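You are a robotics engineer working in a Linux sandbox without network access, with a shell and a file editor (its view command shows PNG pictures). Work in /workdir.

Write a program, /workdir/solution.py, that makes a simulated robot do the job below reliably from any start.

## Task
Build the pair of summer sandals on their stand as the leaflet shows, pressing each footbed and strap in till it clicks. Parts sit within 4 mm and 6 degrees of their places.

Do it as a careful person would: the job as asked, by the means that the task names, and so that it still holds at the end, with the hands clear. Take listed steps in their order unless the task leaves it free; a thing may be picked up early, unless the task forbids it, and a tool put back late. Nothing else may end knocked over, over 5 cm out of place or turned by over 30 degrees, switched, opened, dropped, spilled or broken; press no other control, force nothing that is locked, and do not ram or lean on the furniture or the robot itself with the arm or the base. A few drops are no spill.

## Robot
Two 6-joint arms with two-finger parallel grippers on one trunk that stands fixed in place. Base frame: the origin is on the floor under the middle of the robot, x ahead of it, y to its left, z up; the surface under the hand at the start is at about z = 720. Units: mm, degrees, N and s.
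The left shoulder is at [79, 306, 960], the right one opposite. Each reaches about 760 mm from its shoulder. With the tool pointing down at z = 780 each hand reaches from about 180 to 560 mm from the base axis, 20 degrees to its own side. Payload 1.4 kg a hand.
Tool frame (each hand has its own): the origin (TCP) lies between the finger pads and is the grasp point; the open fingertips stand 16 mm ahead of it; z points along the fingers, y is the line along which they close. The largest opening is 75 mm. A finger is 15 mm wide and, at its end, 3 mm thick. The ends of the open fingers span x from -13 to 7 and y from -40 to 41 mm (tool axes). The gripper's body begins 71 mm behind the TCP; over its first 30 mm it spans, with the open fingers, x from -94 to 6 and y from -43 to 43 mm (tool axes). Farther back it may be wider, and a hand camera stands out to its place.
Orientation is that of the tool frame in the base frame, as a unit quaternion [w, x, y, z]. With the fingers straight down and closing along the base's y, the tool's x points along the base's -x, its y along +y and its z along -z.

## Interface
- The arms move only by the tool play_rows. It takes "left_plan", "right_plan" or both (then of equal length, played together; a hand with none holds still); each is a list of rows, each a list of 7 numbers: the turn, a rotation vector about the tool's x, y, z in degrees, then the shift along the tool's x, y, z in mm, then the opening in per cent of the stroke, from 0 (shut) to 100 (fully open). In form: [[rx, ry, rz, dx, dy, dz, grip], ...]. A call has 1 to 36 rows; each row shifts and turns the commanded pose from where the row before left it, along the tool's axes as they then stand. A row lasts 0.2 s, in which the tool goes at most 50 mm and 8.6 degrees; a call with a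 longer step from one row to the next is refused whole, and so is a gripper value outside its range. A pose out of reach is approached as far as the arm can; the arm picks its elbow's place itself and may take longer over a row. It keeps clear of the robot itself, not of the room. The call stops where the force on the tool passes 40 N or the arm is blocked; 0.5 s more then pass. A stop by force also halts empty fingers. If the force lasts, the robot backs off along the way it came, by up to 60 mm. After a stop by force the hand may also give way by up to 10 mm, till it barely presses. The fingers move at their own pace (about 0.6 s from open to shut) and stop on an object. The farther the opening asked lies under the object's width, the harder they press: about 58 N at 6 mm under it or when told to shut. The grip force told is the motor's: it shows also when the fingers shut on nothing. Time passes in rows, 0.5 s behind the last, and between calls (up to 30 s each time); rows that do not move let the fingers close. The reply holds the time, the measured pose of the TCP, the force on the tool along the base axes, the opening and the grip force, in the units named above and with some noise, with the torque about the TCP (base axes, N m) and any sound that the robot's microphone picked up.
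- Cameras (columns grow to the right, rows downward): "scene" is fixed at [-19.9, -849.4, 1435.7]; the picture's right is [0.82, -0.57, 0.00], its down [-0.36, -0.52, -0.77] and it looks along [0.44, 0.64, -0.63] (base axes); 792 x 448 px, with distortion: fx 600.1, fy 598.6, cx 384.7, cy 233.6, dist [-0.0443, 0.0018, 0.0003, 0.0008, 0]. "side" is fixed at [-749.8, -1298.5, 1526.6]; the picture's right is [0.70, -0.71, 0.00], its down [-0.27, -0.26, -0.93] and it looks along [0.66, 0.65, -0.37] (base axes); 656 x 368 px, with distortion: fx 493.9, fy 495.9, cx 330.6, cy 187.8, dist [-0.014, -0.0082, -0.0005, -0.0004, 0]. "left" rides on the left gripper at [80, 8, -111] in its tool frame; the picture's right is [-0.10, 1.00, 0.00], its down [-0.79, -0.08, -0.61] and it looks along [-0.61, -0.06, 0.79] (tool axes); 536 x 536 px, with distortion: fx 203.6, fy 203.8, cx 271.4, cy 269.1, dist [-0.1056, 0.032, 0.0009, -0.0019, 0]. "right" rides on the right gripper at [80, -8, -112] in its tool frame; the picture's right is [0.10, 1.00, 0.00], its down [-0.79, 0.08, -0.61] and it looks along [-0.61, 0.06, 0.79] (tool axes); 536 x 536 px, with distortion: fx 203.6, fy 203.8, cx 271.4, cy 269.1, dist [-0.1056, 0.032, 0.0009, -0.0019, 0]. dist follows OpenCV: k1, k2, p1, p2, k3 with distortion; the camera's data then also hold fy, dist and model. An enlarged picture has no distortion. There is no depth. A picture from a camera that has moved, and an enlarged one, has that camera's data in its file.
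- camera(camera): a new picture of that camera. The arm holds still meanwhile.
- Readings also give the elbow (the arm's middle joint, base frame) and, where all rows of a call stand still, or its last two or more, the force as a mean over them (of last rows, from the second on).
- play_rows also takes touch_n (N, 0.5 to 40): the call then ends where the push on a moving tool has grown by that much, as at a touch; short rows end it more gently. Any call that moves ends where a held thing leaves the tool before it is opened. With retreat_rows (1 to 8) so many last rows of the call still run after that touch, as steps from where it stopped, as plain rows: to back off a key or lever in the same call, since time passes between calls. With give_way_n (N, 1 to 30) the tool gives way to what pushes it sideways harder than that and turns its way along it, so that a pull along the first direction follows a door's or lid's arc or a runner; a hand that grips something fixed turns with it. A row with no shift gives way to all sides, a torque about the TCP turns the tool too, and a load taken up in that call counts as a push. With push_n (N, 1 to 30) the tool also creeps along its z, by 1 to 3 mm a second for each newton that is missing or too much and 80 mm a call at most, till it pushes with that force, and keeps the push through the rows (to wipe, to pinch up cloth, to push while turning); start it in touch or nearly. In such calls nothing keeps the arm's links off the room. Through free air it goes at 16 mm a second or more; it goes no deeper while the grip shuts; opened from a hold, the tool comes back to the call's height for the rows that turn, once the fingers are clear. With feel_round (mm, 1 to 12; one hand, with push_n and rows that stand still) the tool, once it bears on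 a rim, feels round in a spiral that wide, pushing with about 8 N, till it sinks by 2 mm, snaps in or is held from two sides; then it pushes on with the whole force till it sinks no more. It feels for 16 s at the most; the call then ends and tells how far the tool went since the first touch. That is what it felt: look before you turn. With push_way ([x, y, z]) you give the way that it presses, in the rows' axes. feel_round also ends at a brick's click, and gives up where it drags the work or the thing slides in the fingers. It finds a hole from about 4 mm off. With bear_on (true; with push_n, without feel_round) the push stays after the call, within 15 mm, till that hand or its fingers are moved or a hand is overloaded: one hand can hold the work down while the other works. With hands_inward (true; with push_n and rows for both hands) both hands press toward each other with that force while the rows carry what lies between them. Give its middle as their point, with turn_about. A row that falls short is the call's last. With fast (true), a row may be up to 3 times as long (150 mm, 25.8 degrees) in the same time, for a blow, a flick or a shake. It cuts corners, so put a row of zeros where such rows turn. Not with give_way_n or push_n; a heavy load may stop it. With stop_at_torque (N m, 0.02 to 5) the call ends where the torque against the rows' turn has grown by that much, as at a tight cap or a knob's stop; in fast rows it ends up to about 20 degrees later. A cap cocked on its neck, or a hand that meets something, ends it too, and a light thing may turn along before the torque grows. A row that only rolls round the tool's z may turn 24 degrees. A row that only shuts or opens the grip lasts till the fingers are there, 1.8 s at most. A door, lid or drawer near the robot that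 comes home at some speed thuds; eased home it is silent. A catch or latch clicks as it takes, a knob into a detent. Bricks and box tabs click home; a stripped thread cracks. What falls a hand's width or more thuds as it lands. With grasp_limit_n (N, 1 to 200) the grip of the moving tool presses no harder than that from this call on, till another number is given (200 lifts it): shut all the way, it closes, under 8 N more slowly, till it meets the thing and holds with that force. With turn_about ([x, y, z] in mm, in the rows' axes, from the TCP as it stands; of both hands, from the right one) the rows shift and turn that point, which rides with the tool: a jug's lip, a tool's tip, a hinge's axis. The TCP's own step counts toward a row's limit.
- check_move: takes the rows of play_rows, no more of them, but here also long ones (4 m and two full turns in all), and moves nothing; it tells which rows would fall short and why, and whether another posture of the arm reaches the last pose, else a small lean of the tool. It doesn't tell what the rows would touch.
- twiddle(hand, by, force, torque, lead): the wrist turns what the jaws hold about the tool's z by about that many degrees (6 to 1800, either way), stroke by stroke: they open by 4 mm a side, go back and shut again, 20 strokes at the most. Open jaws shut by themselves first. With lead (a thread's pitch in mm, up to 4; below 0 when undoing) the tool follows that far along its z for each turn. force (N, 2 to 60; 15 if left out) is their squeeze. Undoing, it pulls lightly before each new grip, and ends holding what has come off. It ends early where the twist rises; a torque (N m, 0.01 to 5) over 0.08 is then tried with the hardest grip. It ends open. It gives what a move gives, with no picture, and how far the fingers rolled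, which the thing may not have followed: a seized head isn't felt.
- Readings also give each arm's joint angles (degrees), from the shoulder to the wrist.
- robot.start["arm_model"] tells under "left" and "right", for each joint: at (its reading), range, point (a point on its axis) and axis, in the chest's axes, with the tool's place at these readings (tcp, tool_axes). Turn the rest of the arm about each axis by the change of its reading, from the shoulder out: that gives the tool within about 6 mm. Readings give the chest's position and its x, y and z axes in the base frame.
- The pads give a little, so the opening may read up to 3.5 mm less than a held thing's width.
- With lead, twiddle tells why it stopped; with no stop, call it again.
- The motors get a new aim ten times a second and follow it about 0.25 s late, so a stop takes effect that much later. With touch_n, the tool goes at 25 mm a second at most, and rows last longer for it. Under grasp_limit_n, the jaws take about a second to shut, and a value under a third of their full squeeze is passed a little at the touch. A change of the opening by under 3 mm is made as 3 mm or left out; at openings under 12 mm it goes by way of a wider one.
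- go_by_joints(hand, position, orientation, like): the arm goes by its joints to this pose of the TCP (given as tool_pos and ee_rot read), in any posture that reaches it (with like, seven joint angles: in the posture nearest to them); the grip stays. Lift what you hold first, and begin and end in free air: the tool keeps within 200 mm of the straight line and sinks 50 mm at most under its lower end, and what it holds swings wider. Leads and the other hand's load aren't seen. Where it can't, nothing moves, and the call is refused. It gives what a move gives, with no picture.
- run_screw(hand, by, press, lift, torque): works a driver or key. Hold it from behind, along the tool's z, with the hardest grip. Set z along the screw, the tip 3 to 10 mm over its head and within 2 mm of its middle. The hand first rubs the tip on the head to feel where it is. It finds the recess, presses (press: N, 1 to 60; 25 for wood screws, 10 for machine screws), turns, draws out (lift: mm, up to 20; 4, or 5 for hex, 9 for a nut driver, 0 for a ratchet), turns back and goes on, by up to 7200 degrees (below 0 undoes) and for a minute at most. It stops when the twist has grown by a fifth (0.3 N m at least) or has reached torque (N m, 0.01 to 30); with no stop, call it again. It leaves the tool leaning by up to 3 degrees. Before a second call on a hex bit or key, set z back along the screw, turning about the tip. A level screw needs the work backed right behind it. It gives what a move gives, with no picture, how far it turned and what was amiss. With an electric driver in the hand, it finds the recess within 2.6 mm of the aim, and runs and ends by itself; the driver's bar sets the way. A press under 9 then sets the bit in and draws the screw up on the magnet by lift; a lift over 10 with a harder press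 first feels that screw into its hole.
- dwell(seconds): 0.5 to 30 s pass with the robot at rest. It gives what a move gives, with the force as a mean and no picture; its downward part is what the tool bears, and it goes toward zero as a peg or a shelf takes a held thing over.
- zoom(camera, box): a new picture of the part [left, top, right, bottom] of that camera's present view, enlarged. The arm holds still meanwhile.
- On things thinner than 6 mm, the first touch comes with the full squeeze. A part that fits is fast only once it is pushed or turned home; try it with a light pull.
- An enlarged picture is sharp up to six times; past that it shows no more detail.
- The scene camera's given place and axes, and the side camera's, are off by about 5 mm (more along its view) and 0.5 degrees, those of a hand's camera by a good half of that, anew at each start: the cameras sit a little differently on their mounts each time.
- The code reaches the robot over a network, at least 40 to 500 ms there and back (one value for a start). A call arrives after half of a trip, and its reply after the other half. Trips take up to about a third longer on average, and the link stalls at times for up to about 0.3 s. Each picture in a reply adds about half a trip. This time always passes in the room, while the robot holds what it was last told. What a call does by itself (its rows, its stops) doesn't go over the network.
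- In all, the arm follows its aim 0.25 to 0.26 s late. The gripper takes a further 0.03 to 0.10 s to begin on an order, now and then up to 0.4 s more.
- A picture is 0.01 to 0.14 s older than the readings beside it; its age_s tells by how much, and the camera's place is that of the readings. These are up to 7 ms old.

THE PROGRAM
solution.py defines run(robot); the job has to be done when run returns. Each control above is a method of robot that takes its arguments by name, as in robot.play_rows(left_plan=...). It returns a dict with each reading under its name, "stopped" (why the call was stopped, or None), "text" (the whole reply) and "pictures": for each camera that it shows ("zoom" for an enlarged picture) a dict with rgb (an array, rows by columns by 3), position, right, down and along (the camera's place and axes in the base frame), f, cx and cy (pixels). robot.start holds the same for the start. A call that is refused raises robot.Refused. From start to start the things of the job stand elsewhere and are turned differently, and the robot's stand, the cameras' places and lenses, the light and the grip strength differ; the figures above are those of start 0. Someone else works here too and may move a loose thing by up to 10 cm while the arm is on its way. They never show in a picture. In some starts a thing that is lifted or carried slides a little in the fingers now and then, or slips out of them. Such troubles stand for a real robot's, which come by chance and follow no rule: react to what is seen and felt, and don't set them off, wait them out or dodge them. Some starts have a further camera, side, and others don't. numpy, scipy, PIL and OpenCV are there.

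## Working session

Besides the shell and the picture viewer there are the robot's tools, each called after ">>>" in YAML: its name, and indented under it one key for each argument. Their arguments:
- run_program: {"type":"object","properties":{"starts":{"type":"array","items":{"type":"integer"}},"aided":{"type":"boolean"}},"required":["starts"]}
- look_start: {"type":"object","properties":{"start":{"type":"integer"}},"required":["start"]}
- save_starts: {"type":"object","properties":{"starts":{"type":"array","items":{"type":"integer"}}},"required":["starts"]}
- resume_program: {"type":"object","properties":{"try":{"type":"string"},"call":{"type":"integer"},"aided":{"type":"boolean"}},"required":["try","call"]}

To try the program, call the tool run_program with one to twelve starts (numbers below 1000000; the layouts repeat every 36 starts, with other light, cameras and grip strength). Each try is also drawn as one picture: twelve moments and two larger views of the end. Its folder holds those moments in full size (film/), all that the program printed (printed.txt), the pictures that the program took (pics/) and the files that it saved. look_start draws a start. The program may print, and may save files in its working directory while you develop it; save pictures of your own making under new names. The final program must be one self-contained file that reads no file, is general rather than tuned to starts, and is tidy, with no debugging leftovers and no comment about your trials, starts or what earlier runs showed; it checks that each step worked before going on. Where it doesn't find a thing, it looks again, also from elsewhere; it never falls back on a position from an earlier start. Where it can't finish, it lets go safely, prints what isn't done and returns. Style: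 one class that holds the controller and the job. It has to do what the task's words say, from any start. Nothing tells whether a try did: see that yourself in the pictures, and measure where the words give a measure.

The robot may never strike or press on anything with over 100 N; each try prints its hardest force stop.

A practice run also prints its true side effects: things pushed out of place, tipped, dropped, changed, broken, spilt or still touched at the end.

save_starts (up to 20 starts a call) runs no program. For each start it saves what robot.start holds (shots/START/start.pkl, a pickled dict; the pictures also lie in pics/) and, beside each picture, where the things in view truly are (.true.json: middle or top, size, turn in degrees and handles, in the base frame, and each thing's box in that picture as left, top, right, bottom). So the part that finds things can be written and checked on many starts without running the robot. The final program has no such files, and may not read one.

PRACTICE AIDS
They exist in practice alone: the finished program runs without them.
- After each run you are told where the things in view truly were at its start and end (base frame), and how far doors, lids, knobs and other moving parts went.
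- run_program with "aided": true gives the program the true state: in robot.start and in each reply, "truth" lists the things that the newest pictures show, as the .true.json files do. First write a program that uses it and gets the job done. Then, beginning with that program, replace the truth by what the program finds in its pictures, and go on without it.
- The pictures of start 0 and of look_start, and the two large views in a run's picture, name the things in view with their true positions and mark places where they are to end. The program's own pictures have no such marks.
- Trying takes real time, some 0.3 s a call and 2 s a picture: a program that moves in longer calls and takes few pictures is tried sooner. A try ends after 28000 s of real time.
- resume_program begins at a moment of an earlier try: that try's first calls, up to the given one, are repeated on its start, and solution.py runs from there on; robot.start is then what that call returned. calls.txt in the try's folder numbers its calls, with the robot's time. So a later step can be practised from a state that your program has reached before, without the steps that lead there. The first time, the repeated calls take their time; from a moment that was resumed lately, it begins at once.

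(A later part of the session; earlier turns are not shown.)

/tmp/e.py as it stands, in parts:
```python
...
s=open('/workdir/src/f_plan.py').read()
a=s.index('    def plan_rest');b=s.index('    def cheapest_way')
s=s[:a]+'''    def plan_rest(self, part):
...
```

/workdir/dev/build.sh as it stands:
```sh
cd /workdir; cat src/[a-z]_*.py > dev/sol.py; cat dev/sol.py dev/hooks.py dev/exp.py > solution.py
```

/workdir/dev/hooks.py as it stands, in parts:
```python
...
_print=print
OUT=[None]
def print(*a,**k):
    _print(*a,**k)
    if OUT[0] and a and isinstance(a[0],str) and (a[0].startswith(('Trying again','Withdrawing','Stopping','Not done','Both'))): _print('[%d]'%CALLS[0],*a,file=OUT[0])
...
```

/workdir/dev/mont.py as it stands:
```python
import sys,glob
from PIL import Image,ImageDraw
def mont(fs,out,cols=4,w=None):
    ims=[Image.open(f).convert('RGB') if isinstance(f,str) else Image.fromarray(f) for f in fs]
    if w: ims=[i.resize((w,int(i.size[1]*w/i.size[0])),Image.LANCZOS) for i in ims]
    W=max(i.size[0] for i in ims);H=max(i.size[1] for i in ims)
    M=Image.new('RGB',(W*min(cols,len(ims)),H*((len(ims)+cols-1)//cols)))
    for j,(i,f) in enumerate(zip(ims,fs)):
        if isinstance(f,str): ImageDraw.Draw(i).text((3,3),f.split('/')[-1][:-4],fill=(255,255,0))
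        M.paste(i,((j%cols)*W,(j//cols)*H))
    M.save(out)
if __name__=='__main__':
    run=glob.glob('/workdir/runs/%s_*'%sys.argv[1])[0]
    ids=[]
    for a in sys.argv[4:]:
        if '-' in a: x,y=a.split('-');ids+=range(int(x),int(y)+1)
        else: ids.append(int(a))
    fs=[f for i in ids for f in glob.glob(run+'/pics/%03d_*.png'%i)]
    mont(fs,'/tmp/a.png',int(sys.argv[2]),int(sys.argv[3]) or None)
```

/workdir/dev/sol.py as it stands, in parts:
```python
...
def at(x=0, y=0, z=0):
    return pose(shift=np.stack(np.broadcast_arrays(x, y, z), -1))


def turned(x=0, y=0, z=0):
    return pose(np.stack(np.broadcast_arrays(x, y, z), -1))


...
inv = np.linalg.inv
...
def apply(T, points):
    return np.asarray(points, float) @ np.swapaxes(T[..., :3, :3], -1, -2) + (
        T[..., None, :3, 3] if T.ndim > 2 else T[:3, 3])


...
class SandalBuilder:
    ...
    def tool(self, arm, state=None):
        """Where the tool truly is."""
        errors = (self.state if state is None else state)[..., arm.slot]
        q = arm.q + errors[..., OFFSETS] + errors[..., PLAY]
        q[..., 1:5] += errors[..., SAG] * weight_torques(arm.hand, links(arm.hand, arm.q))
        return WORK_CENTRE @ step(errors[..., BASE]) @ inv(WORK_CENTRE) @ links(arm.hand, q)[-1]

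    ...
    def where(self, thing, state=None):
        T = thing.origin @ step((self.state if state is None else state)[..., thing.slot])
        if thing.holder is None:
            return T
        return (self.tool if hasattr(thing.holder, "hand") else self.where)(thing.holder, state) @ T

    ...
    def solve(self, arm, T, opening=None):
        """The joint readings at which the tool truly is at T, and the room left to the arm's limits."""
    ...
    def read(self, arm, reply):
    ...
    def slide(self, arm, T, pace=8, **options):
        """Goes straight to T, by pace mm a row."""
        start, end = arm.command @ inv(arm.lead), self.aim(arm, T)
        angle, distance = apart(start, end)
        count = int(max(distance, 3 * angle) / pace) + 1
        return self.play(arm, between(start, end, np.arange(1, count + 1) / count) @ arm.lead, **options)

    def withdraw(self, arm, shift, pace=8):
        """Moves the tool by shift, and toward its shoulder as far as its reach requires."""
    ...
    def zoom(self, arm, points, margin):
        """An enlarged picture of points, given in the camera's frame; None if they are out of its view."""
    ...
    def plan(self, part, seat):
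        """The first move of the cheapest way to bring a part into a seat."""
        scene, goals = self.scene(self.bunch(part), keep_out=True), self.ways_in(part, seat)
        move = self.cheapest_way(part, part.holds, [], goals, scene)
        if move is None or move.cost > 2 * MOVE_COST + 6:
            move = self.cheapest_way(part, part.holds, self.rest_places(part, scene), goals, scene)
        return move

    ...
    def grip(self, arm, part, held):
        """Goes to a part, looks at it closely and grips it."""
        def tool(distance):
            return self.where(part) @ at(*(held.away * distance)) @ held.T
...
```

>>> run_program:
  starts: [301869,291574,461054,724579,590499,718770,198366,472079,765454]

```text
start 301869: the program ran to its end; ended at 1480 s after 912 calls; force stops 0; side effects: none; picture: runs/028_start301869/film.png
truly, at the start (base frame, mm): sandal stand middle [351.0, -109.0, 740.0], turned -90.0 degrees; left cork platform middle [379.0, 102.0, 741.0], turned -90.0 degrees; right cork platform middle [382.0, -319.0, 741.0], turned -90.0 degrees; left footbed middle [383.0, -446.0, 735.0], turned -90.0 degrees; red toe strap middle [208.0, -504.0, 737.0], turned -11.0 degrees; white middle strap middle [208.0, 272.0, 763.0], turned -90.0 degrees; blue instep strap middle [212.0, -365.0, 773.0], turned -90.0 degrees; right footbed middle [379.0, 228.0, 735.0], turned -90.0 degrees; red toe strap middle [277.0, 330.0, 738.0], turned -165.0 degrees; white middle strap middle [413.0, -603.0, 733.0], turned 48.0 degrees; blue instep strap middle [209.0, 145.0, 773.0], turned -90.0 degrees; teal felt board middle [346.0, -109.0, 728.0], turned -90.0 degrees; leaflet middle [660.0, -165.0, 853.0], turned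 -92.0 degrees
truly, at the end (base frame, mm): sandal stand middle [351.0, -109.0, 740.0], turned -90.0 degrees; left cork platform middle [351.0, -46.0, 755.0], turned -90.0 degrees; right cork platform middle [351.0, -171.0, 755.0], turned -90.0 degrees; left footbed middle [351.0, -47.0, 769.0], turned -89.0 degrees; red toe strap middle [431.0, -50.0, 775.0], turned 91.0 degrees; white middle strap middle [390.0, -172.0, 783.0], turned 90.0 degrees; blue instep strap middle [344.0, -176.0, 793.0], turned 91.0 degrees; right footbed middle [351.0, -170.0, 769.0], turned -89.0 degrees; red toe strap middle [432.0, -166.0, 775.0], turned 90.0 degrees; white middle strap middle [389.0, -44.0, 783.0], turned 91.0 degrees; blue instep strap middle [343.0, -41.0, 793.0], turned -90.0 degrees; floral shorts middle [309.0, 469.0, 754.0], its own corners (two of the hem, then the upper outer ends) [[299.0, 423.0, 721.0], [428.0, 432.0, 721.0], [427.0, 536.0, 725.0], [279.0, 562.0, 722.0]], the middle of its top edge [385.0, 489.0, 721.0], 18% lying open
Trying again: the fingers missed the red strap
Both sandals are built.

start 291574: the program ran to its end; ended at 1416 s after 849 calls; force stops 0; side effects: none; picture: runs/028_start291574/film.png
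truly, at the start (base frame, mm): sandal stand middle [495.0, -15.0, 740.0], turned -90.0 degrees; left cork platform middle [525.0, 195.0, 741.0], turned -90.0 degrees; right cork platform middle [524.0, -226.0, 741.0], turned -90.0 degrees; left footbed middle [524.0, -352.0, 735.0], turned -90.0 degrees; red toe strap middle [621.0, -447.0, 736.0], turned -117.0 degrees; white middle strap middle [421.0, 412.0, 739.0], turned -7.0 degrees; blue instep strap middle [354.0, -270.0, 773.0], turned -90.0 degrees; right footbed middle [592.0, 328.0, 735.0], turned 87.0 degrees; red toe strap middle [535.0, 403.0, 755.0], turned 0.0 degrees; white middle strap middle [355.0, -439.0, 739.0], turned 167.0 degrees; blue instep strap middle [355.0, 240.0, 773.0], turned -90.0 degrees; floral shorts middle [459.0, 569.0, 754.0], its own corners (two of the hem, then the upper outer ends) [[449.0, 523.0, 721.0], [578.0, 532.0, 721.0], [578.0, 636.0, 725.0], [429.0, 662.0, 722.0]], the middle of its top edge [535.0, 589.0, 721.0], 18% lying open
truly, at the end (base frame, mm): sandal stand middle [495.0, -15.0, 740.0], turned -90.0 degrees; left cork platform middle [496.0, 47.0, 755.0], turned -91.0 degrees; right cork platform middle [494.0, -77.0, 755.0], turned -89.0 degrees; left footbed middle [496.0, 47.0, 769.0], turned -91.0 degrees; red toe strap middle [574.0, -72.0, 775.0], turned 91.0 degrees; white middle strap middle [532.0, -78.0, 783.0], turned 91.0 degrees; blue instep strap middle [486.0, -83.0, 793.0], turned -90.0 degrees; right footbed middle [494.0, -77.0, 769.0], turned -89.0 degrees; red toe strap middle [576.0, 42.0, 775.0], turned -91.0 degrees; white middle strap middle [534.0, 49.0, 783.0], turned 89.0 degrees; blue instep strap middle [488.0,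 53.0, 793.0], turned -92.0 degrees; floral shorts middle [459.0, 569.0, 754.0], its own corners (two of the hem, then the upper outer ends) [[449.0, 523.0, 721.0], [578.0, 532.0, 721.0], [578.0, 636.0, 725.0], [429.0, 662.0, 722.0]], the middle of its top edge [535.0, 589.0, 721.0], 18% lying open
Trying again: the red strap slipped out of the fingers
Both sandals are built.

start 461054: the program ran to its end; ended at 1515 s after 844 calls; force stops 0; side effects: none; picture: runs/028_start461054/film.png
truly, at the start (base frame, mm): sandal stand middle [400.0, -84.0, 740.0], turned -90.0 degrees; left cork platform middle [429.0, 127.0, 741.0], turned -90.0 degrees; right cork platform middle [430.0, -294.0, 741.0], turned -90.0 degrees; left footbed middle [431.0, -421.0, 735.0], turned -90.0 degrees; red toe strap middle [366.0, -504.0, 739.0], turned -155.0 degrees; white middle strap middle [258.0, 298.0, 763.0], turned -90.0 degrees; blue instep strap middle [260.0, -339.0, 773.0], turned -90.0 degrees; right footbed middle [428.0, 253.0, 735.0], turned -90.0 degrees; red toe strap middle [438.0, 334.0, 755.0], turned 0.0 degrees; white middle strap middle [513.0, -606.0, 730.0], turned 23.0 degrees; blue instep strap middle [259.0, 171.0, 773.0], turned -90.0 degrees; floral shorts middle [359.0, 469.0, 754.0], its own corners (two of the hem, then the upper outer ends) [[349.0, 423.0, 721.0], [478.0, 432.0, 721.0], [478.0, 536.0, 725.0], [329.0, 562.0, 722.0]], the middle of its top edge [435.0, 489.0, 721.0], 18% lying open
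truly, at the end (base frame, mm): sandal stand middle [400.0, -84.0, 740.0], turned -90.0 degrees; left cork platform middle [400.0, -23.0, 755.0], turned -90.0 degrees; right cork platform middle [401.0, -148.0, 755.0], turned -90.0 degrees; left footbed middle [400.0, -23.0, 769.0], turned -90.0 degrees; red toe strap middle [481.0, -26.0, 775.0], turned 90.0 degrees; white middle strap middle [439.0, -21.0, 783.0], turned -90.0 degrees; blue instep strap middle [393.0, -153.0, 793.0], turned 91.0 degrees; right footbed middle [401.0, -147.0, 769.0], turned -89.0 degrees; red toe strap middle [481.0, -143.0, 775.0], turned -89.0 degrees; white middle strap middle [439.0, -149.0, 783.0], turned 91.0 degrees; blue instep strap middle [393.0, -17.0, 793.0], turned -90.0 degrees; floral shorts middle [359.0, 469.0, 754.0], its own corners (two of the hem, then the upper outer ends) [[349.0, 423.0, 721.0], [478.0, 432.0, 721.0], [478.0, 536.0, 725.0], [329.0, 562.0, 722.0]], the middle of its top edge [435.0, 489.0, 721.0], 18% lying open
Trying again: the left footbed doesn't go in
Both sandals are built.

start 724579: the program ran to its end; ended at 1311 s after 790 calls; force stops 0; side effects: none; picture: runs/028_start724579/film.png
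truly, at the start (base frame, mm): sandal stand middle [504.0, 2.0, 740.0], turned -91.0 degrees; left cork platform middle [540.0, 211.0, 741.0], turned -91.0 degrees; right cork platform middle [529.0, -209.0, 741.0], turned -91.0 degrees; left footbed middle [526.0, -336.0, 735.0], turned -91.0 degrees; red toe strap middle [563.0, -481.0, 735.0], turned 101.0 degrees; white middle strap middle [374.0, 387.0, 763.0], turned -91.0 degrees; blue instep strap middle [358.0, -249.0, 773.0], turned -91.0 degrees; right footbed middle [543.0, 338.0, 735.0], turned -91.0 degrees; red toe strap middle [555.0, 419.0, 755.0], turned -1.0 degrees; white middle strap middle [449.0, -474.0, 735.0], turned 134.0 degrees; blue instep strap middle [371.0, 260.0, 773.0], turned -91.0 degrees; floral shorts middle [459.0, 569.0, 754.0], its own corners (two of the hem, then the upper outer ends) [[449.0, 523.0, 721.0], [578.0, 532.0, 721.0], [578.0, 636.0, 725.0], [429.0, 662.0, 722.0]], the middle of its top edge [535.0, 589.0, 721.0], 18% lying open
truly, at the end (base frame, mm): sandal stand middle [505.0, 2.0, 740.0], turned -91.0 degrees; left cork platform middle [507.0, 63.0, 755.0], turned -91.0 degrees; right cork platform middle [503.0, -59.0, 755.0], turned -91.0 degrees; left footbed middle [507.0, 63.0, 769.0], turned -92.0 degrees; red toe strap middle [583.0, -57.0, 775.0], turned 88.0 degrees; white middle strap middle [545.0, 64.0, 783.0], turned -92.0 degrees; blue instep strap middle [495.0, -65.0, 793.0], turned -91.0 degrees; right footbed middle [503.0, -59.0, 769.0], turned -91.0 degrees; red toe strap middle [587.0, 57.0, 775.0], turned -92.0 degrees; white middle strap middle [541.0, -62.0, 783.0], turned 88.0 degrees; blue instep strap middle [500.0, 69.0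, 793.0], turned -91.0 degrees; floral shorts middle [459.0, 569.0, 753.0], its own corners (two of the hem, then the upper outer ends) [[449.0, 523.0, 721.0], [578.0, 532.0, 721.0], [578.0, 636.0, 725.0], [429.0, 662.0, 722.0]], the middle of its top edge [535.0, 589.0, 721.0], 18% lying open
Both sandals are built.

start 590499: the program ran to its end; ended at 1565 s after 819 calls; force stops 0; side effects: none; picture: runs/028_start590499/film.png
truly, at the start (base frame, mm): sandal stand middle [510.0, 0.0, 740.0], turned -90.0 degrees; left cork platform middle [540.0, 210.0, 741.0], turned -90.0 degrees; right cork platform middle [540.0, -211.0, 741.0], turned -90.0 degrees; left footbed middle [509.0, -502.0, 726.0], turned 82.0 degrees; red toe strap middle [558.0, -341.0, 739.0], turned -49.0 degrees; white middle strap middle [356.0, 417.0, 735.0], turned -118.0 degrees; blue instep strap middle [370.0, -255.0, 773.0], turned -90.0 degrees; right footbed middle [540.0, 337.0, 735.0], turned -90.0 degrees; red toe strap middle [515.0, 444.0, 737.0], turned -167.0 degrees; white middle strap middle [397.0, -365.0, 739.0], turned -1.0 degrees; blue instep strap middle [370.0, 255.0, 773.0], turned -90.0 degrees; floral shorts middle [459.0, 569.0, 753.0], its own corners (two of the hem, then the upper outer ends) [[449.0, 523.0, 721.0], [578.0, 532.0, 721.0], [578.0, 636.0, 725.0], [429.0, 662.0, 722.0]], the middle of its top edge [535.0, 589.0, 721.0], 18% lying open; teal felt board middle [505.0, 0.0, 728.0], turned -90.0 degrees
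truly, at the end (base frame, mm): sandal stand middle [510.0, 0.0, 740.0], turned -90.0 degrees; left cork platform middle [510.0, 62.0, 755.0], turned -91.0 degrees; right cork platform middle [511.0, -62.0, 755.0], turned -89.0 degrees; left footbed middle [510.0, 62.0, 769.0], turned -91.0 degrees; red toe strap middle [591.0, 57.0, 775.0], turned 89.0 degrees; white middle strap middle [550.0, -64.0, 783.0], turned 91.0 degrees; blue instep strap middle [504.0, -68.0, 793.0], turned -90.0 degrees; right footbed middle [511.0, -62.0, 769.0], turned -89.0 degrees; red toe strap middle [592.0, -58.0, 775.0], turned 91.0 degrees; white middle strap middle [549.0, 64.0, 783.0], turned 89.0 degrees; blue instep strap middle [503.0, 68.0, 793.0], turned -91.0 degrees; floral shorts middle [459.0, 568.0, 753.0], its own corners (two of the hem, then the upper outer ends) [[449.0, 523.0, 721.0], [578.0, 532.0, 721.0], [578.0, 636.0, 725.0], [429.0, 662.0, 722.0]], the middle of its top edge [535.0, 589.0, 721.0], 18% lying open
Trying again: there is no room for the fingers at the right footbed
Both sandals are built.

start 718770: the program ran to its end; ended at 1539 s after 861 calls; force stops 0; side effects: none; picture: runs/028_start718770/film.png
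truly, at the start (base frame, mm): sandal stand middle [410.0, 0.0, 740.0], turned -90.0 degrees; left cork platform middle [485.0, 205.0, 741.0], turned 88.0 degrees; right cork platform middle [440.0, -211.0, 741.0], turned -90.0 degrees; left footbed middle [440.0, -337.0, 735.0], turned -90.0 degrees; red toe strap middle [350.0, -495.0, 730.0], turned -148.0 degrees; white middle strap middle [338.0, 420.0, 740.0], turned 40.0 degrees; blue instep strap middle [270.0, -255.0, 773.0], turned -90.0 degrees; right footbed middle [440.0, 337.0, 735.0], turned -90.0 degrees; red toe strap middle [216.0, 408.0, 734.0], turned -62.0 degrees; white middle strap middle [524.0, -470.0, 735.0], turned 75.0 degrees; blue instep strap middle [270.0, 255.0, 773.0], turned -90.0 degrees; teal felt board middle [405.0, 0.0, 728.0], turned -90.0 degrees; leaflet middle [703.0, -86.0, 853.0], turned -91.0 degrees
truly, at the end (base frame, mm): sandal stand middle [410.0, 0.0, 740.0], turned -90.0 degrees; left cork platform middle [409.0, 62.0, 755.0], turned -90.0 degrees; right cork platform middle [411.0, -62.0, 755.0], turned -90.0 degrees; left footbed middle [409.0, 61.0, 769.0], turned -90.0 degrees; red toe strap middle [489.0, 58.0, 775.0], turned 90.0 degrees; white middle strap middle [449.0, -63.0, 783.0], turned 90.0 degrees; blue instep strap middle [403.0, -67.0, 793.0], turned -89.0 degrees; right footbed middle [411.0, -61.0, 769.0], turned -89.0 degrees; red toe strap middle [491.0, -58.0, 775.0], turned 90.0 degrees; white middle strap middle [447.0, 64.0, 783.0], turned 91.0 degrees; blue instep strap middle [401.0, 67.0, 793.0], turned -90.0 degrees; floral shorts middle [359.0, 568.0, 753.0], its own corners (two of the hem, then the upper outer ends) [[349.0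, 523.0, 721.0], [478.0, 532.0, 721.0], [478.0, 636.0, 725.0], [329.0, 662.0, 722.0]], the middle of its top edge [435.0, 589.0, 721.0], 18% lying open
Trying again: the right platform slipped out of the fingers
Both sandals are built.

start 198366: the program ran to its end; ended at 1390 s after 866 calls; force stops 0; side effects: none; picture: runs/028_start198366/film.png
truly, at the start (base frame, mm): sandal stand middle [467.0, -36.0, 740.0], turned -90.0 degrees; left cork platform middle [497.0, 174.0, 741.0], turned -90.0 degrees; right cork platform middle [498.0, -247.0, 741.0], turned -90.0 degrees; left footbed middle [574.0, -367.0, 735.0], turned 86.0 degrees; red toe strap middle [563.0, -499.0, 733.0], turned 15.0 degrees; white middle strap middle [349.0, 367.0, 739.0], turned -1.0 degrees; blue instep strap middle [328.0, -292.0, 773.0], turned -90.0 degrees; right footbed middle [496.0, 301.0, 735.0], turned -90.0 degrees; red toe strap middle [506.0, 382.0, 755.0], turned 0.0 degrees; white middle strap middle [461.0, -505.0, 734.0], turned 177.0 degrees; blue instep strap middle [326.0, 218.0, 773.0], turned -90.0 degrees; floral shorts middle [409.0, 519.0, 754.0], its own corners (two of the hem, then the upper outer ends) [[399.0, 473.0, 721.0], [528.0, 482.0, 721.0], [528.0, 586.0, 725.0], [379.0, 612.0, 722.0]], the middle of its top edge [485.0, 539.0, 721.0], 18% lying open; teal felt board middle [462.0, -36.0, 728.0], turned -90.0 degrees
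truly, at the end (base frame, mm): sandal stand middle [467.0, -36.0, 740.0], turned -90.0 degrees; left cork platform middle [467.0, 28.0, 755.0], turned -90.0 degrees; right cork platform middle [466.0, -97.0, 755.0], turned -90.0 degrees; left footbed middle [467.0, 27.0, 769.0], turned -90.0 degrees; red toe strap middle [548.0, 24.0, 775.0], turned 90.0 degrees; white middle strap middle [505.0, -99.0, 783.0], turned 90.0 degrees; blue instep strap middle [459.0, -103.0, 793.0], turned -89.0 degrees; right footbed middle [466.0, -97.0, 769.0], turned -90.0 degrees; red toe strap middle [547.0, -93.0, 775.0], turned -89.0 degrees; white middle strap middle [506.0, 29.0, 783.0], turned 90.0 degrees; blue instep strap middle [460.0, 33.0, 793.0], turned -90.0 degrees; floral shorts middle [409.0, 519.0, 754.0], its own corners (two of the hem, then the upper outer ends) [[399.0, 473.0, 721.0], [528.0, 482.0, 721.0], [528.0, 586.0, 725.0], [379.0, 612.0, 722.0]], the middle of its top edge [485.0, 539.0, 721.0], 18% lying open
Trying again: the left platform slipped out of the fingers
Trying again: the white strap isn't where it was
Both sandals are built.

start 472079: the program ran to its end; ended at 928 s after 565 calls; force stops 0; side effects: none; picture: runs/028_start472079/film.png
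truly, at the start (base frame, mm): sandal stand middle [521.0, -94.0, 740.0], turned -87.0 degrees; left cork platform middle [541.0, 118.0, 741.0], turned -87.0 degrees; right cork platform middle [561.0, -303.0, 741.0], turned -87.0 degrees; left footbed middle [567.0, -429.0, 735.0], turned -87.0 degrees; red toe strap middle [627.0, -587.0, 730.0], turned -109.0 degrees; white middle strap middle [333.0, 0.0, 736.0], turned -77.0 degrees; blue instep strap middle [393.0, -356.0, 773.0], turned -87.0 degrees; right footbed middle [534.0, 244.0, 735.0], turned -87.0 degrees; red toe strap middle [541.0, 325.0, 755.0], turned 3.0 degrees; white middle strap middle [545.0, -583.0, 730.0], turned 152.0 degrees; blue instep strap middle [369.0, 154.0, 773.0], turned -87.0 degrees; floral shorts middle [459.0, 469.0, 754.0], its own corners (two of the hem, then the upper outer ends) [[449.0, 423.0, 721.0], [578.0, 432.0, 721.0], [578.0, 536.0, 725.0], [429.0, 562.0, 722.0]], the middle of its top edge [535.0, 489.0, 721.0], 18% lying open
truly, at the end (base frame, mm): sandal stand middle [521.0, -94.0, 740.0], turned -87.0 degrees; left cork platform middle [519.0, -32.0, 755.0], turned -88.0 degrees; right cork platform middle [525.0, -157.0, 755.0], turned -86.0 degrees; left footbed middle [567.0, -429.0, 735.0], turned -87.0 degrees; red toe strap middle [627.0, -587.0, 730.0], turned -109.0 degrees; white middle strap middle [333.0, 0.0, 736.0], turned -77.0 degrees; blue instep strap middle [393.0, -356.0, 773.0], turned -87.0 degrees; right footbed middle [490.0, 202.0, 739.0], turned -84.0 degrees; red toe strap middle [541.0, 325.0, 755.0], turned 3.0 degrees; white middle strap middle [545.0, -583.0, 730.0], turned 152.0 degrees; blue instep strap middle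 [-53.0, 208.0, 56.0], turned -107.0 degrees; floral shorts middle [459.0, 469.0, 754.0], its own corners (two of the hem, then the upper outer ends) [[449.0, 423.0, 721.0], [578.0, 432.0, 721.0], [578.0, 536.0, 725.0], [429.0, 562.0, 722.0]], the middle of its top edge [535.0, 489.0, 721.0], 18% lying open
Trying again: the right footbed slipped out of the fingers
Stopping: can't find the blue strap
Not done: left footbed (left sandal), right footbed (right sandal), red strap (left sandal), red strap (right sandal), white strap (left sandal), white strap (right sandal), blue strap (left sandal), blue strap (right sandal), the last check

start 765454: the program ran to its end; ended at 1928 s after 1179 calls; force stops 0; side effects: none; picture: runs/028_start765454/film.png
truly, at the start (base frame, mm): sandal stand middle [428.0, -101.0, 740.0], turned 89.0 degrees; left cork platform middle [493.0, 110.0, 741.0], turned -89.0 degrees; right cork platform middle [497.0, -310.0, 741.0], turned -89.0 degrees; left footbed middle [498.0, -437.0, 735.0], turned -89.0 degrees; red toe strap middle [578.0, -526.0, 739.0], turned 17.0 degrees; white middle strap middle [365.0, 313.0, 739.0], turned 35.0 degrees; blue instep strap middle [328.0, -357.0, 773.0], turned -89.0 degrees; right footbed middle [491.0, 237.0, 735.0], turned -89.0 degrees; red toe strap middle [501.0, 318.0, 755.0], turned 1.0 degrees; white middle strap middle [416.0, -562.0, 736.0], turned 159.0 degrees; blue instep strap middle [322.0, 153.0, 773.0], turned -89.0 degrees; floral shorts middle [409.0, 469.0, 754.0], its own corners (two of the hem, then the upper outer ends) [[399.0, 423.0, 721.0], [528.0, 432.0, 721.0], [528.0, 536.0, 725.0], [379.0, 562.0, 722.0]], the middle of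 its top edge [485.0, 489.0, 721.0], 18% lying open; teal felt board middle [460.0, -100.0, 728.0], turned -89.0 degrees
truly, at the end (base frame, mm): sandal stand middle [428.0, -101.0, 740.0], turned 89.0 degrees; left cork platform middle [429.0, -163.0, 755.0], turned 89.0 degrees; right cork platform middle [429.0, -38.0, 755.0], turned 88.0 degrees; left footbed middle [429.0, -162.0, 769.0], turned 90.0 degrees; red toe strap middle [348.0, -158.0, 775.0], turned 90.0 degrees; white middle strap middle [390.0, -164.0, 783.0], turned 89.0 degrees; blue instep strap middle [436.0, -168.0, 793.0], turned 89.0 degrees; right footbed middle [429.0, -39.0, 769.0], turned 88.0 degrees; red toe strap middle [348.0, -40.0, 775.0], turned -91.0 degrees; white middle strap middle [390.0, -35.0, 783.0], turned 89.0 degrees; blue instep strap middle [436.0, -33.0, 793.0], turned -91.0 degrees; floral shorts middle [409.0, 469.0, 754.0], its own corners (two of the hem, then the upper outer ends) [[399.0, 423.0, 721.0], [528.0, 432.0, 721.0], [528.0, 536.0, 725.0], [379.0, 562.0, 722.0]], the middle of its top edge [485.0, 489.0, 721.0], 18% lying open
Trying again: the right footbed slipped out of the fingers
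Trying again: the right footbed slipped out of the fingers
Both sandals are built.
```

```bash
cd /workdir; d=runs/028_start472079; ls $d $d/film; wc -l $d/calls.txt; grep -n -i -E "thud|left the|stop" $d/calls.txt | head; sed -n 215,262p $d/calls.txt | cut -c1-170
```

```text
runs/028_start472079:
calls.txt
film
film.png
pics
printed.txt
solution.py

runs/028_start472079/film:
00_0s.png
01_36s.png
02_83s.png
03_113s.png
04_148s.png
05_201s.png
06_290s.png
07_363s.png
08_457s.png
09_574s.png
10_796s.png
11_928s.png
565 runs/028_start472079/calls.txt
215 469.2 s play_rows
216 469.5 s zoom
217 470.2 s zoom
218 471.3 s zoom
219 471.7 s zoom
220 472.5 s zoom
221 473.5 s zoom
222 475.7 s play_rows
223 476.7 s play_rows
224 477.7 s play_rows
225 477.9 s zoom
226 478.4 s zoom
227 479.1 s zoom
228 480.3 s zoom
229 482.0 s play_rows
230 484.0 s play_rows
231 485.0 s play_rows
232 485.9 s play_rows
233 486.9 s play_rows
234 487.2 s zoom
235 487.7 s zoom
236 488.2 s zoom
237 489.3 s zoom
238 491.3 s play_rows
239 493.3 s play_rows
240 494.2 s play_rows
241 495.9 s play_rows
242 497.0 s play_rows
243 497.2 s zoom
244 498.0 s zoom
245 506.5 s play_rows
246 513.9 s play_rows
247 514.2 s zoom
248 516.1 s play_rows
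249 517.0 s play_rows
250 518.0 s play_rows
251 519.6 s play_rows
252 520.6 s play_rows
253 521.6 s play_rows
254 522.6 s play_rows
255 524.3 s play_rows
256 526.6 s play_rows
257 527.5 s play_rows
258 527.8 s zoom
259 534.1 s play_rows
260 535.1 s play_rows
261 540.3 s play_rows
262 541.7 s play_rows
```

View /workdir/runs/028_start472079/film.png

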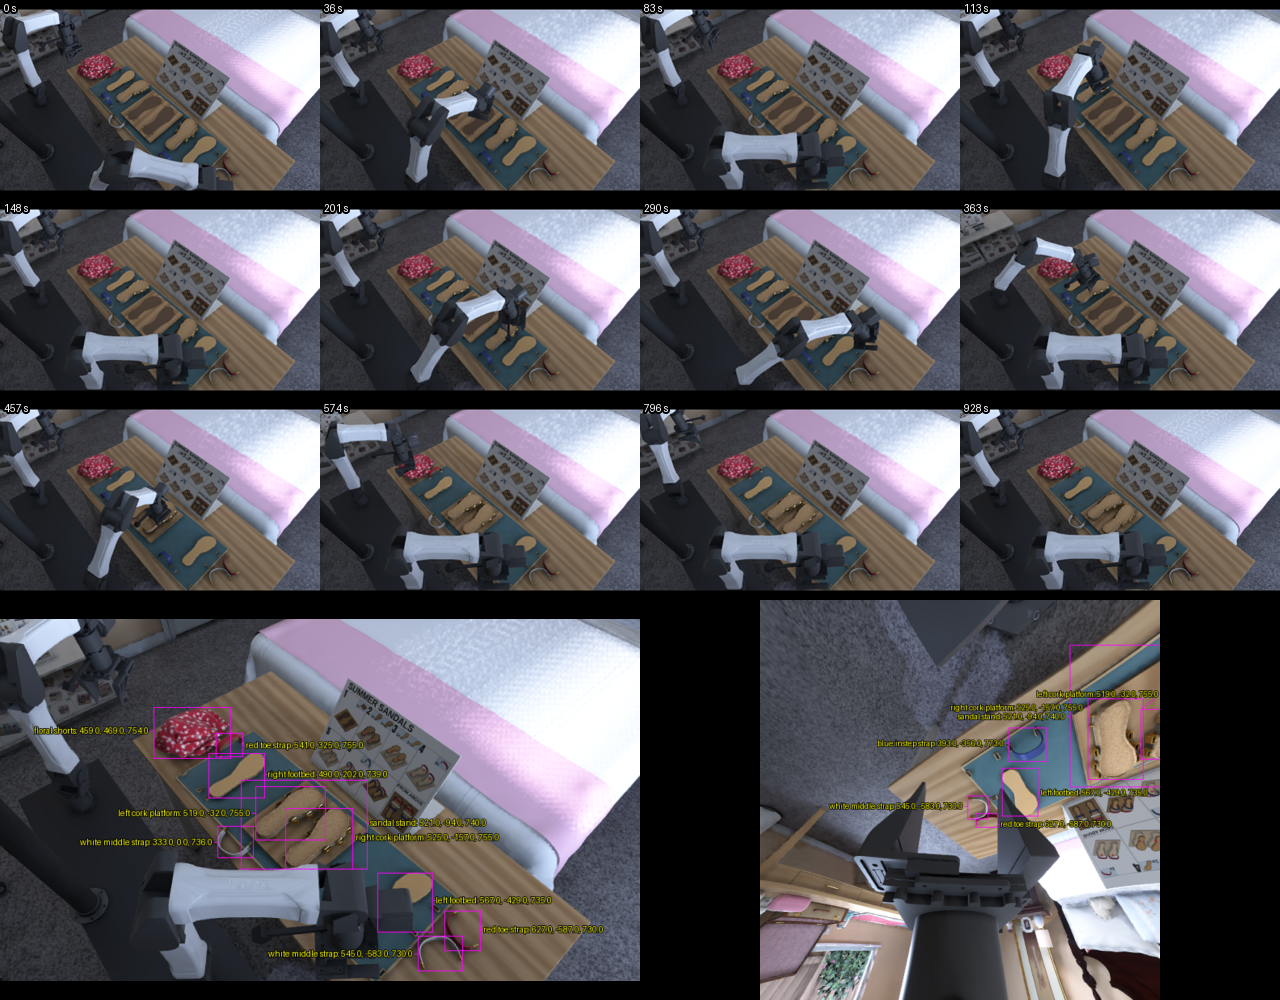

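```bash
cd /workdir; d=runs/028_start472079; python3 - <<'E'
import glob,sys
sys.path.insert(0,'/workdir/dev')
from mont import mont
d='/workdir/runs/028_start472079'
calls=[l.split() for l in open(d+'/calls.txt')]
z=[int(c[0]) for c in calls if c[3]=='zoom']
fs=sorted(glob.glob(d+'/pics/*_zoom.png'),key=lambda f:int(f.split('/')[-1][:-9]))
print(len(z),len(fs),[c for c in z if 240<c<290])
mont([fs[z.index(c)] for c in z if c in (247,258) or 258<c<272][:6],'/tmp/a.png',3,400)
E
cat > dev/exp.py <<'E'
RESUME='/workdir/runs/026_start34/cp/789.pkl'
def shorts(s,arm,tag):
    r=s.robot.zoom(camera=arm.hand,box=[170,130,400,360]);cv2.imwrite('x_%s.png'%tag,r['pictures']['zoom']['rgb'][...,::-1])
    r=s.robot.zoom(camera='scene',box=[540,120,700,260]);cv2.imwrite('y_%s.png'%tag,r['pictures']['zoom']['rgb'][...,::-1])
    _print(tag,arm.q,arm.force,s.where(arm.load)[:3,3].round(),[np.round(t['centre']).tolist() for t in r['truth'] if 'shorts' in t['name']],file=OUT[0])
def experiment(s,robot):
    part,seat=s.task
    move=s.plan(part,seat);arm=move.arm
    s.grip(arm,part,move.held)
    s.withdraw(arm,(0,0,40),6);shorts(s,arm,'0')
    def about(T):
        c=at(*apply(s.where(part),(0,0,part.strap.rise)));return c@T@inv(c)@s.tool(arm)
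    for k,T in enumerate([turned(x=-30),turned(x=-25),at(0,-15,25),at(0,-15,25),at(0,-15,25)]):
        _print(s.solve(arm,about(T)),file=OUT[0])
        s.slide(arm,about(T),8);shorts(s,arm,'%d'%(k+1))
E
sh dev/build.sh
```

```text
372 372 [243, 244, 247, 258, 263, 265, 267, 269, 270, 271, 272, 273, 274, 276, 277, 278, 279, 280, 281, 283, 284, 285, 286, 287, 288]
```

View /tmp/a.png

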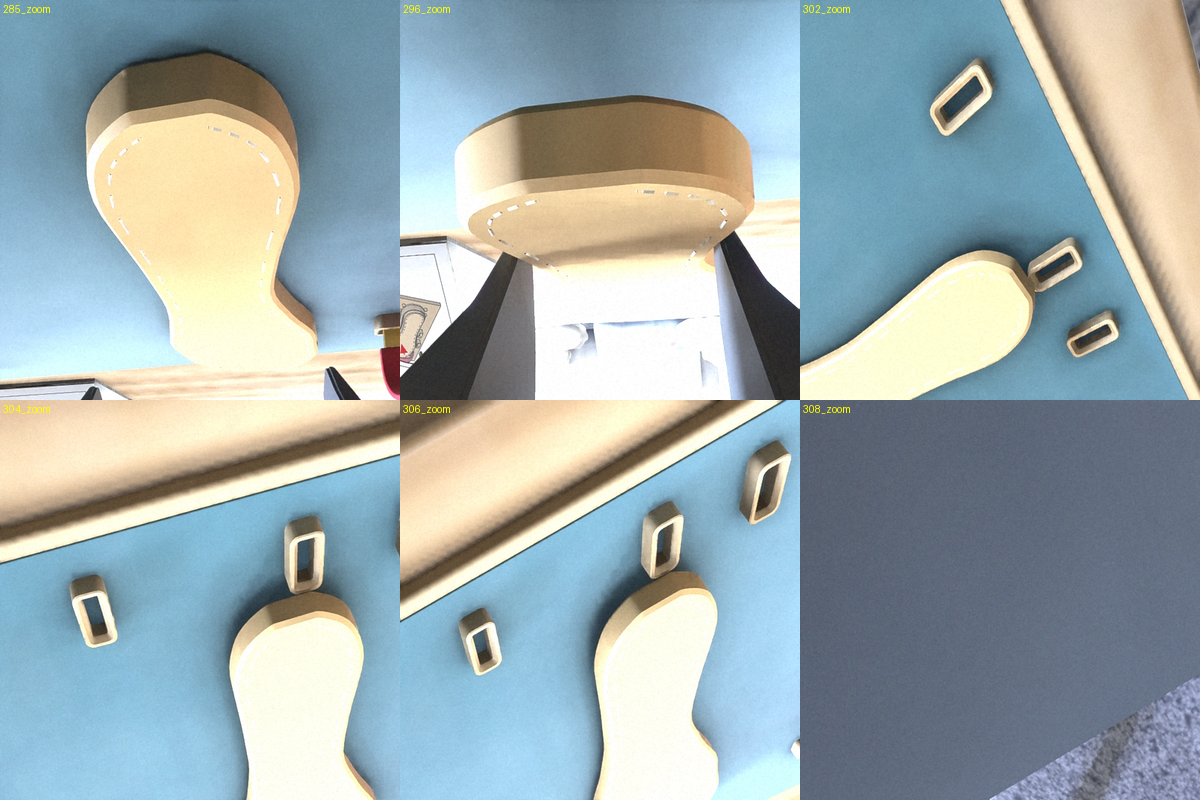

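>>> resume_program:
  try: "026_start34"
  call: 789
  aided: true

```text
start 34: the program ran to its end; ended at 1554 s after 27 calls; force stops 0; side effects: sa left white is still touched; picture: runs/029_start34/film.png
truly, at the start (base frame, mm): sandal stand middle [360.0, -100.0, 740.0], turned -90.0 degrees; left cork platform middle [390.0, 110.0, 741.0], turned -90.0 degrees; right cork platform middle [390.0, -311.0, 741.0], turned -90.0 degrees; left footbed middle [390.0, -437.0, 735.0], turned -90.0 degrees; red toe strap middle [339.0, -599.0, 730.0], turned -60.0 degrees; white middle strap middle [255.0, 350.0, 738.0], turned -180.0 degrees; blue instep strap middle [220.0, -355.0, 773.0], turned -90.0 degrees; right footbed middle [386.0, 241.0, 735.0], turned 89.0 degrees; red toe strap middle [400.0, 318.0, 755.0], turned 0.0 degrees; white middle strap middle [475.0, -586.0, 730.0], turned 15.0 degrees; blue instep strap middle [220.0, 155.0, 773.0], turned -90.0 degrees; floral shorts middle [309.0, 468.0, 753.0], its own corners (two of the hem, then the upper outer ends) [[299.0, 423.0, 721.0], [428.0, 432.0, 721.0], [428.0, 536.0, 726.0], [279.0, 562.0, 722.0]], the middle of its top edge [385.0, 489.0, 721.0], 18% lying open; teal felt board middle [355.0, -100.0, 728.0], turned -90.0 degrees
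truly, at the end (base frame, mm): sandal stand middle [360.0, -100.0, 740.0], turned -90.0 degrees; left cork platform middle [361.0, -38.0, 755.0], turned -90.0 degrees; right cork platform middle [359.0, -164.0, 755.0], turned -91.0 degrees; left footbed middle [361.0, -39.0, 769.0], turned -90.0 degrees; red toe strap middle [440.0, -161.0, 775.0], turned 90.0 degrees; white middle strap middle [258.0, 334.0, 860.0], turned 176.0 degrees; blue instep strap middle [220.0, -355.0, 773.0], turned -90.0 degrees; right footbed middle [359.0, -163.0, 769.0], turned -90.0 degrees; red toe strap middle [441.0, -43.0, 775.0], turned -91.0 degrees; white middle strap middle [400.0, -37.0, 783.0], turned 89.0 degrees; blue instep strap middle [220.0, 155.0, 773.0], turned -90.0 degrees; floral shorts middle [307.0, 457.0, 760.0], its own corners (two of the hem, then the upper outer ends) [[298.0, 422.0, 721.0], [431.0, 434.0, 721.0], [422.0, 538.0, 726.0], [280.0, 561.0, 722.0]], the middle of its top edge [384.0, 486.0, 722.0], 19% lying open
0 [-12.9  12.4 139.2  27.9 101.3  85.9] [ 0.9  0.5 -1.2] [247. 330. 776.] [[309.0, 469.0, 755.0]]
(array([-32.3,  23.2, 127.1,  41.4,  75.5,  64.1]), np.float64(45.084232124916426))
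1 [-32.5  23.1 126.9  41.7  75.5  63.7] [-0.7 -0.7  0. ] [247. 340. 802.] [[309.0, 470.0, 754.0]]
(array([-42.8,  42.4, 110.1,  61.4,  61.1,  45.4]), np.float64(25.34205232270783))
2 [-42.5  42.2 110.1  61.6  61.3  45.1] [-1.8 -1.8  0.8] [247. 355. 818.] [[309.0, 471.0, 752.0]]
(array([-40.4,  36.5, 112.9,  63.6,  60.1,  47.1]), np.float64(23.18168101636492))
3 [-40.6  36.6 113.1  62.3  60.2  46.6] [ 1.3  1.3 -1.7] [248. 342. 838.] [[309.0, 467.0, 755.0]]
(array([-38.4,  31.1, 115.1,  64.8,  59. ,  48.8]), np.float64(21.95344626317072))
4 [-38.6  31.5 114.9  63.8  59.4  48.1] [-0.1  1.8 -0.7] [248. 331. 858.] [[308.0, 463.0, 757.0]]
(array([-36.3,  26.1, 116.2,  66.7,  58.2,  50.4]), np.float64(20.046584676999615))
5 [-36.5  26.5 116.2  65.2  58.7  49.9] [ 0.2  1.9 -2.2] [250. 320. 877.] [[307.0, 457.0, 760.0]]
```

```bash
cd /workdir/dev; python3 -c "
from mont import mont
d='/workdir/runs/029_start34/'
mont([d+'x_%d.png'%k for k in (0,2,5)]+[d+'y_%d.png'%k for k in (0,2,5)],'/tmp/a.png',3,430)"
```

```text
(no output)
```

View /tmp/a.png

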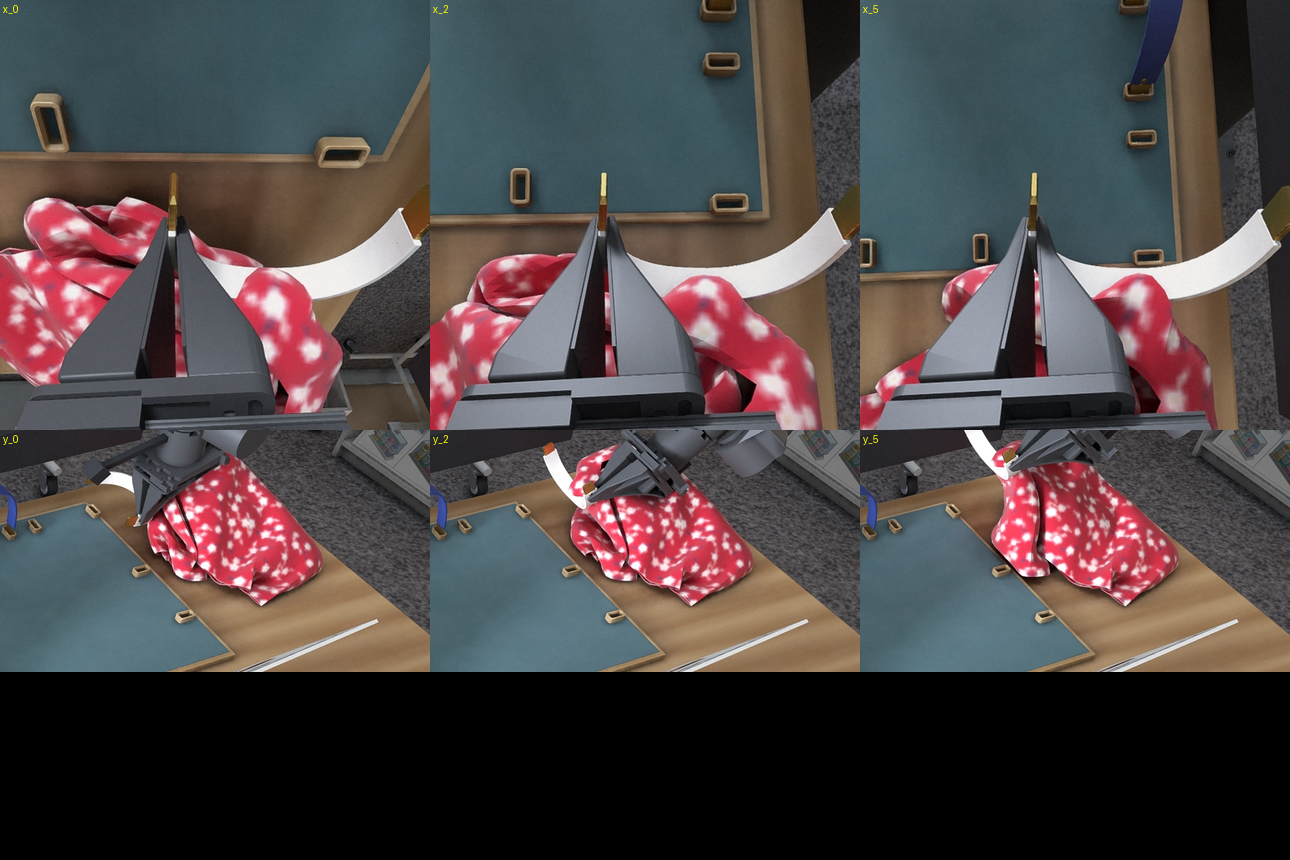

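```bash
cd /workdir; sed -i 's/enumerate(\[turned(x=-30).*\]):/enumerate([turned(x=-45),at(0,0,20)@turned(x=-40),at(0,0,20)@turned(x=-25),at(0,-15,25),at(0,-25,25)]):/; s/_print(s.solve(arm,about(T)),file=OUT\[0\])/pass/' dev/exp.py; sh dev/build.sh; tail -4 dev/exp.py
```

```text
        c=at(*apply(s.where(part),(0,0,part.strap.rise)));return c@T@inv(c)@s.tool(arm)
    for k,T in enumerate([turned(x=-45),at(0,0,20)@turned(x=-40),at(0,0,20)@turned(x=-25),at(0,-15,25),at(0,-25,25)]):
        pass
        s.slide(arm,about(T),8);shorts(s,arm,'%d'%(k+1))
```

>>> resume_program:
  try: "026_start34"
  call: 789
  aided: true

```text
start 34: the program ran to its end; ended at 1546 s after 16 calls; force stops 0; side effects: sa left white is still touched; floral shorts is still touched; picture: runs/030_start34/film.png
truly, at the start (base frame, mm): sandal stand middle [360.0, -100.0, 740.0], turned -90.0 degrees; left cork platform middle [390.0, 110.0, 741.0], turned -90.0 degrees; right cork platform middle [390.0, -311.0, 741.0], turned -90.0 degrees; left footbed middle [390.0, -437.0, 735.0], turned -90.0 degrees; red toe strap middle [339.0, -599.0, 730.0], turned -60.0 degrees; white middle strap middle [255.0, 350.0, 738.0], turned -180.0 degrees; blue instep strap middle [220.0, -355.0, 773.0], turned -90.0 degrees; right footbed middle [386.0, 241.0, 735.0], turned 89.0 degrees; red toe strap middle [400.0, 318.0, 755.0], turned 0.0 degrees; white middle strap middle [475.0, -586.0, 730.0], turned 15.0 degrees; blue instep strap middle [220.0, 155.0, 773.0], turned -90.0 degrees; floral shorts middle [309.0, 468.0, 753.0], its own corners (two of the hem, then the upper outer ends) [[299.0, 423.0, 721.0], [428.0, 432.0, 721.0], [428.0, 536.0, 726.0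], [279.0, 562.0, 722.0]], the middle of its top edge [385.0, 489.0, 721.0], 18% lying open; teal felt board middle [355.0, -100.0, 728.0], turned -90.0 degrees
truly, at the end (base frame, mm): sandal stand middle [360.0, -100.0, 740.0], turned -90.0 degrees; left cork platform middle [361.0, -38.0, 755.0], turned -90.0 degrees; right cork platform middle [359.0, -164.0, 755.0], turned -91.0 degrees; left footbed middle [361.0, -39.0, 769.0], turned -90.0 degrees; red toe strap middle [440.0, -161.0, 775.0], turned 90.0 degrees; white middle strap middle [254.0, 361.0, 795.0], turned -179.0 degrees; blue instep strap middle [220.0, -355.0, 773.0], turned -90.0 degrees; right footbed middle [359.0, -163.0, 769.0], turned -90.0 degrees; red toe strap middle [442.0, -43.0, 775.0], turned -91.0 degrees; white middle strap middle [400.0, -37.0, 783.0], turned 89.0 degrees; blue instep strap middle [220.0, 155.0, 773.0], turned -90.0 degrees; floral shorts middle [309.0, 470.0, 754.0], its own corners (two of the hem, then the upper outer ends) [[299.0, 423.0, 721.0], [428.0, 432.0, 721.0], [428.0, 536.0, 725.0], [279.0, 562.0, 722.0]], the middle of its top edge [385.0, 489.0, 721.0], 18% lying open
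0 [-13.3  12.1 139.3  27.8 101.   86. ] [ 0.3  0.2 -1.3] [248. 331. 777.] [[309.0, 470.0, 755.0]]
1 [-39.4  33.8 118.   51.7  65.9  53.6] [ 0.1 -0.8 -0.4] [248. 348. 810.] [[309.0, 470.0, 753.0]]
e(arm,about(T),8);shorts(s,arm,'%d'%(k+1))
    ~~~~~~~^^^^^^^^^^^^^^^^
  File "solution.py", line 952, in slide
    start, end = arm.command @ inv(arm.lead), self.aim(arm, T)
                                              ~~~~~~~~^^^^^^^^
  File "solution.py", line 947, in aim
    raise RuntimeError(f"a pose is out of the {arm.hand} arm's reach")
RuntimeError: a pose is out of the left arm's reach
```

```bash
cd /workdir; python3 - <<'E'
s=open('dev/exp.py').read()
s=s[:s.index('    for k,T in enum')]+'''    def go(tag,T):
        try: s.slide(arm,about(T),10);shorts(s,arm,tag)
        except RuntimeError as e: _print(tag,e,file=OUT[0])
    go('1',at(20,0,90))
    go('2',turned(z=-60))
    go('3',turned(z=60))
    go('4',turned(x=35))
    go('5',turned(x=-35))
    d=s.tool(arm)[:3,:3].T@np.array([0,0,40.])
    rows=[[0,0,0,*(k*d),0] for k in (1,-1,1,-1,1,-1,0)]
    r=s.robot.play_rows(left_plan=rows,fast=True);s.read(arm,r);shorts(s,arm,'6')
'''
open('dev/exp.py','w').write(s)
E
sh dev/build.sh
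```

```text
(no output)
```

>>> resume_program:
  try: "026_start34"
  call: 789
  aided: true

```text
start 34: the program ran to its end; ended at 1564 s after 30 calls; force stops 0; side effects: sa left white is still touched; picture: runs/031_start34/film.png
truly, at the start (base frame, mm): sandal stand middle [360.0, -100.0, 740.0], turned -90.0 degrees; left cork platform middle [390.0, 110.0, 741.0], turned -90.0 degrees; right cork platform middle [390.0, -311.0, 741.0], turned -90.0 degrees; left footbed middle [390.0, -437.0, 735.0], turned -90.0 degrees; red toe strap middle [339.0, -599.0, 730.0], turned -60.0 degrees; white middle strap middle [255.0, 350.0, 738.0], turned -180.0 degrees; blue instep strap middle [220.0, -355.0, 773.0], turned -90.0 degrees; right footbed middle [386.0, 241.0, 735.0], turned 89.0 degrees; red toe strap middle [400.0, 318.0, 755.0], turned 0.0 degrees; white middle strap middle [475.0, -586.0, 730.0], turned 15.0 degrees; blue instep strap middle [220.0, 155.0, 773.0], turned -90.0 degrees; floral shorts middle [309.0, 468.0, 753.0], its own corners (two of the hem, then the upper outer ends) [[299.0, 423.0, 721.0], [428.0, 432.0, 721.0], [428.0, 536.0, 726.0], [279.0, 562.0, 722.0]], the middle of its top edge [385.0, 489.0, 721.0], 18% lying open; teal felt board middle [355.0, -100.0, 728.0], turned -90.0 degrees
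truly, at the end (base frame, mm): sandal stand middle [360.0, -100.0, 740.0], turned -90.0 degrees; left cork platform middle [361.0, -38.0, 755.0], turned -90.0 degrees; right cork platform middle [359.0, -164.0, 755.0], turned -91.0 degrees; left footbed middle [361.0, -39.0, 769.0], turned -90.0 degrees; red toe strap middle [440.0, -161.0, 775.0], turned 90.0 degrees; white middle strap middle [271.0, 353.0, 866.0], turned 179.0 degrees; blue instep strap middle [220.0, -355.0, 773.0], turned -90.0 degrees; right footbed middle [359.0, -163.0, 769.0], turned -90.0 degrees; red toe strap middle [442.0, -43.0, 775.0], turned -91.0 degrees; white middle strap middle [400.0, -37.0, 783.0], turned 89.0 degrees; blue instep strap middle [220.0, 155.0, 773.0], turned -90.0 degrees; floral shorts middle [310.0, 464.0, 761.0], its own corners (two of the hem, then the upper outer ends) [[299.0, 423.0, 721.0], [430.0, 433.0, 721.0], [428.0, 537.0, 725.0], [280.0, 561.0, 722.0]], the middle of its top edge [385.0, 488.0, 721.0], 18% lying open
0 [-13.   11.8 139.6  27.4 101.1  86.2] [ 0.4 -0.3 -1.3] [249. 331. 777.] [[309.0, 470.0, 755.0]]
1 [-12.4   3.2 124.6  51.3 101.2  86.7] [ 0.   0.7 -2.2] [268. 332. 867.] [[312.0, 466.0, 768.0]]
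2 [ -7.5 -11.6 138.6  42.9  96.6  31.6] [ 1.3 -0.2 -0.7] [224. 358. 867.] [[312.0, 465.0, 764.0]]
3 [-12.8   3.3 124.7  51.4 101.1  86.5] [-1.2  0.5 -0.9] [267. 334. 866.] [[311.0, 466.0, 763.0]]
4 [  8.8  11.7 127.7  52.8 133.4 114.5] [-0.6 -0.1 -0.6] [268. 339. 839.] [[311.0, 465.0, 764.0]]
5 [-13.2   3.4 124.   51.9 100.3  86.6] [-1.5  0.  -0.5] [269. 333. 869.] [[311.0, 465.0, 762.0]]
6 [-13.5   3.  124.8  51.7 100.3  86.2] [0.9 0.  0.3] [265. 334. 868.] [[310.0, 464.0, 761.0]]
```

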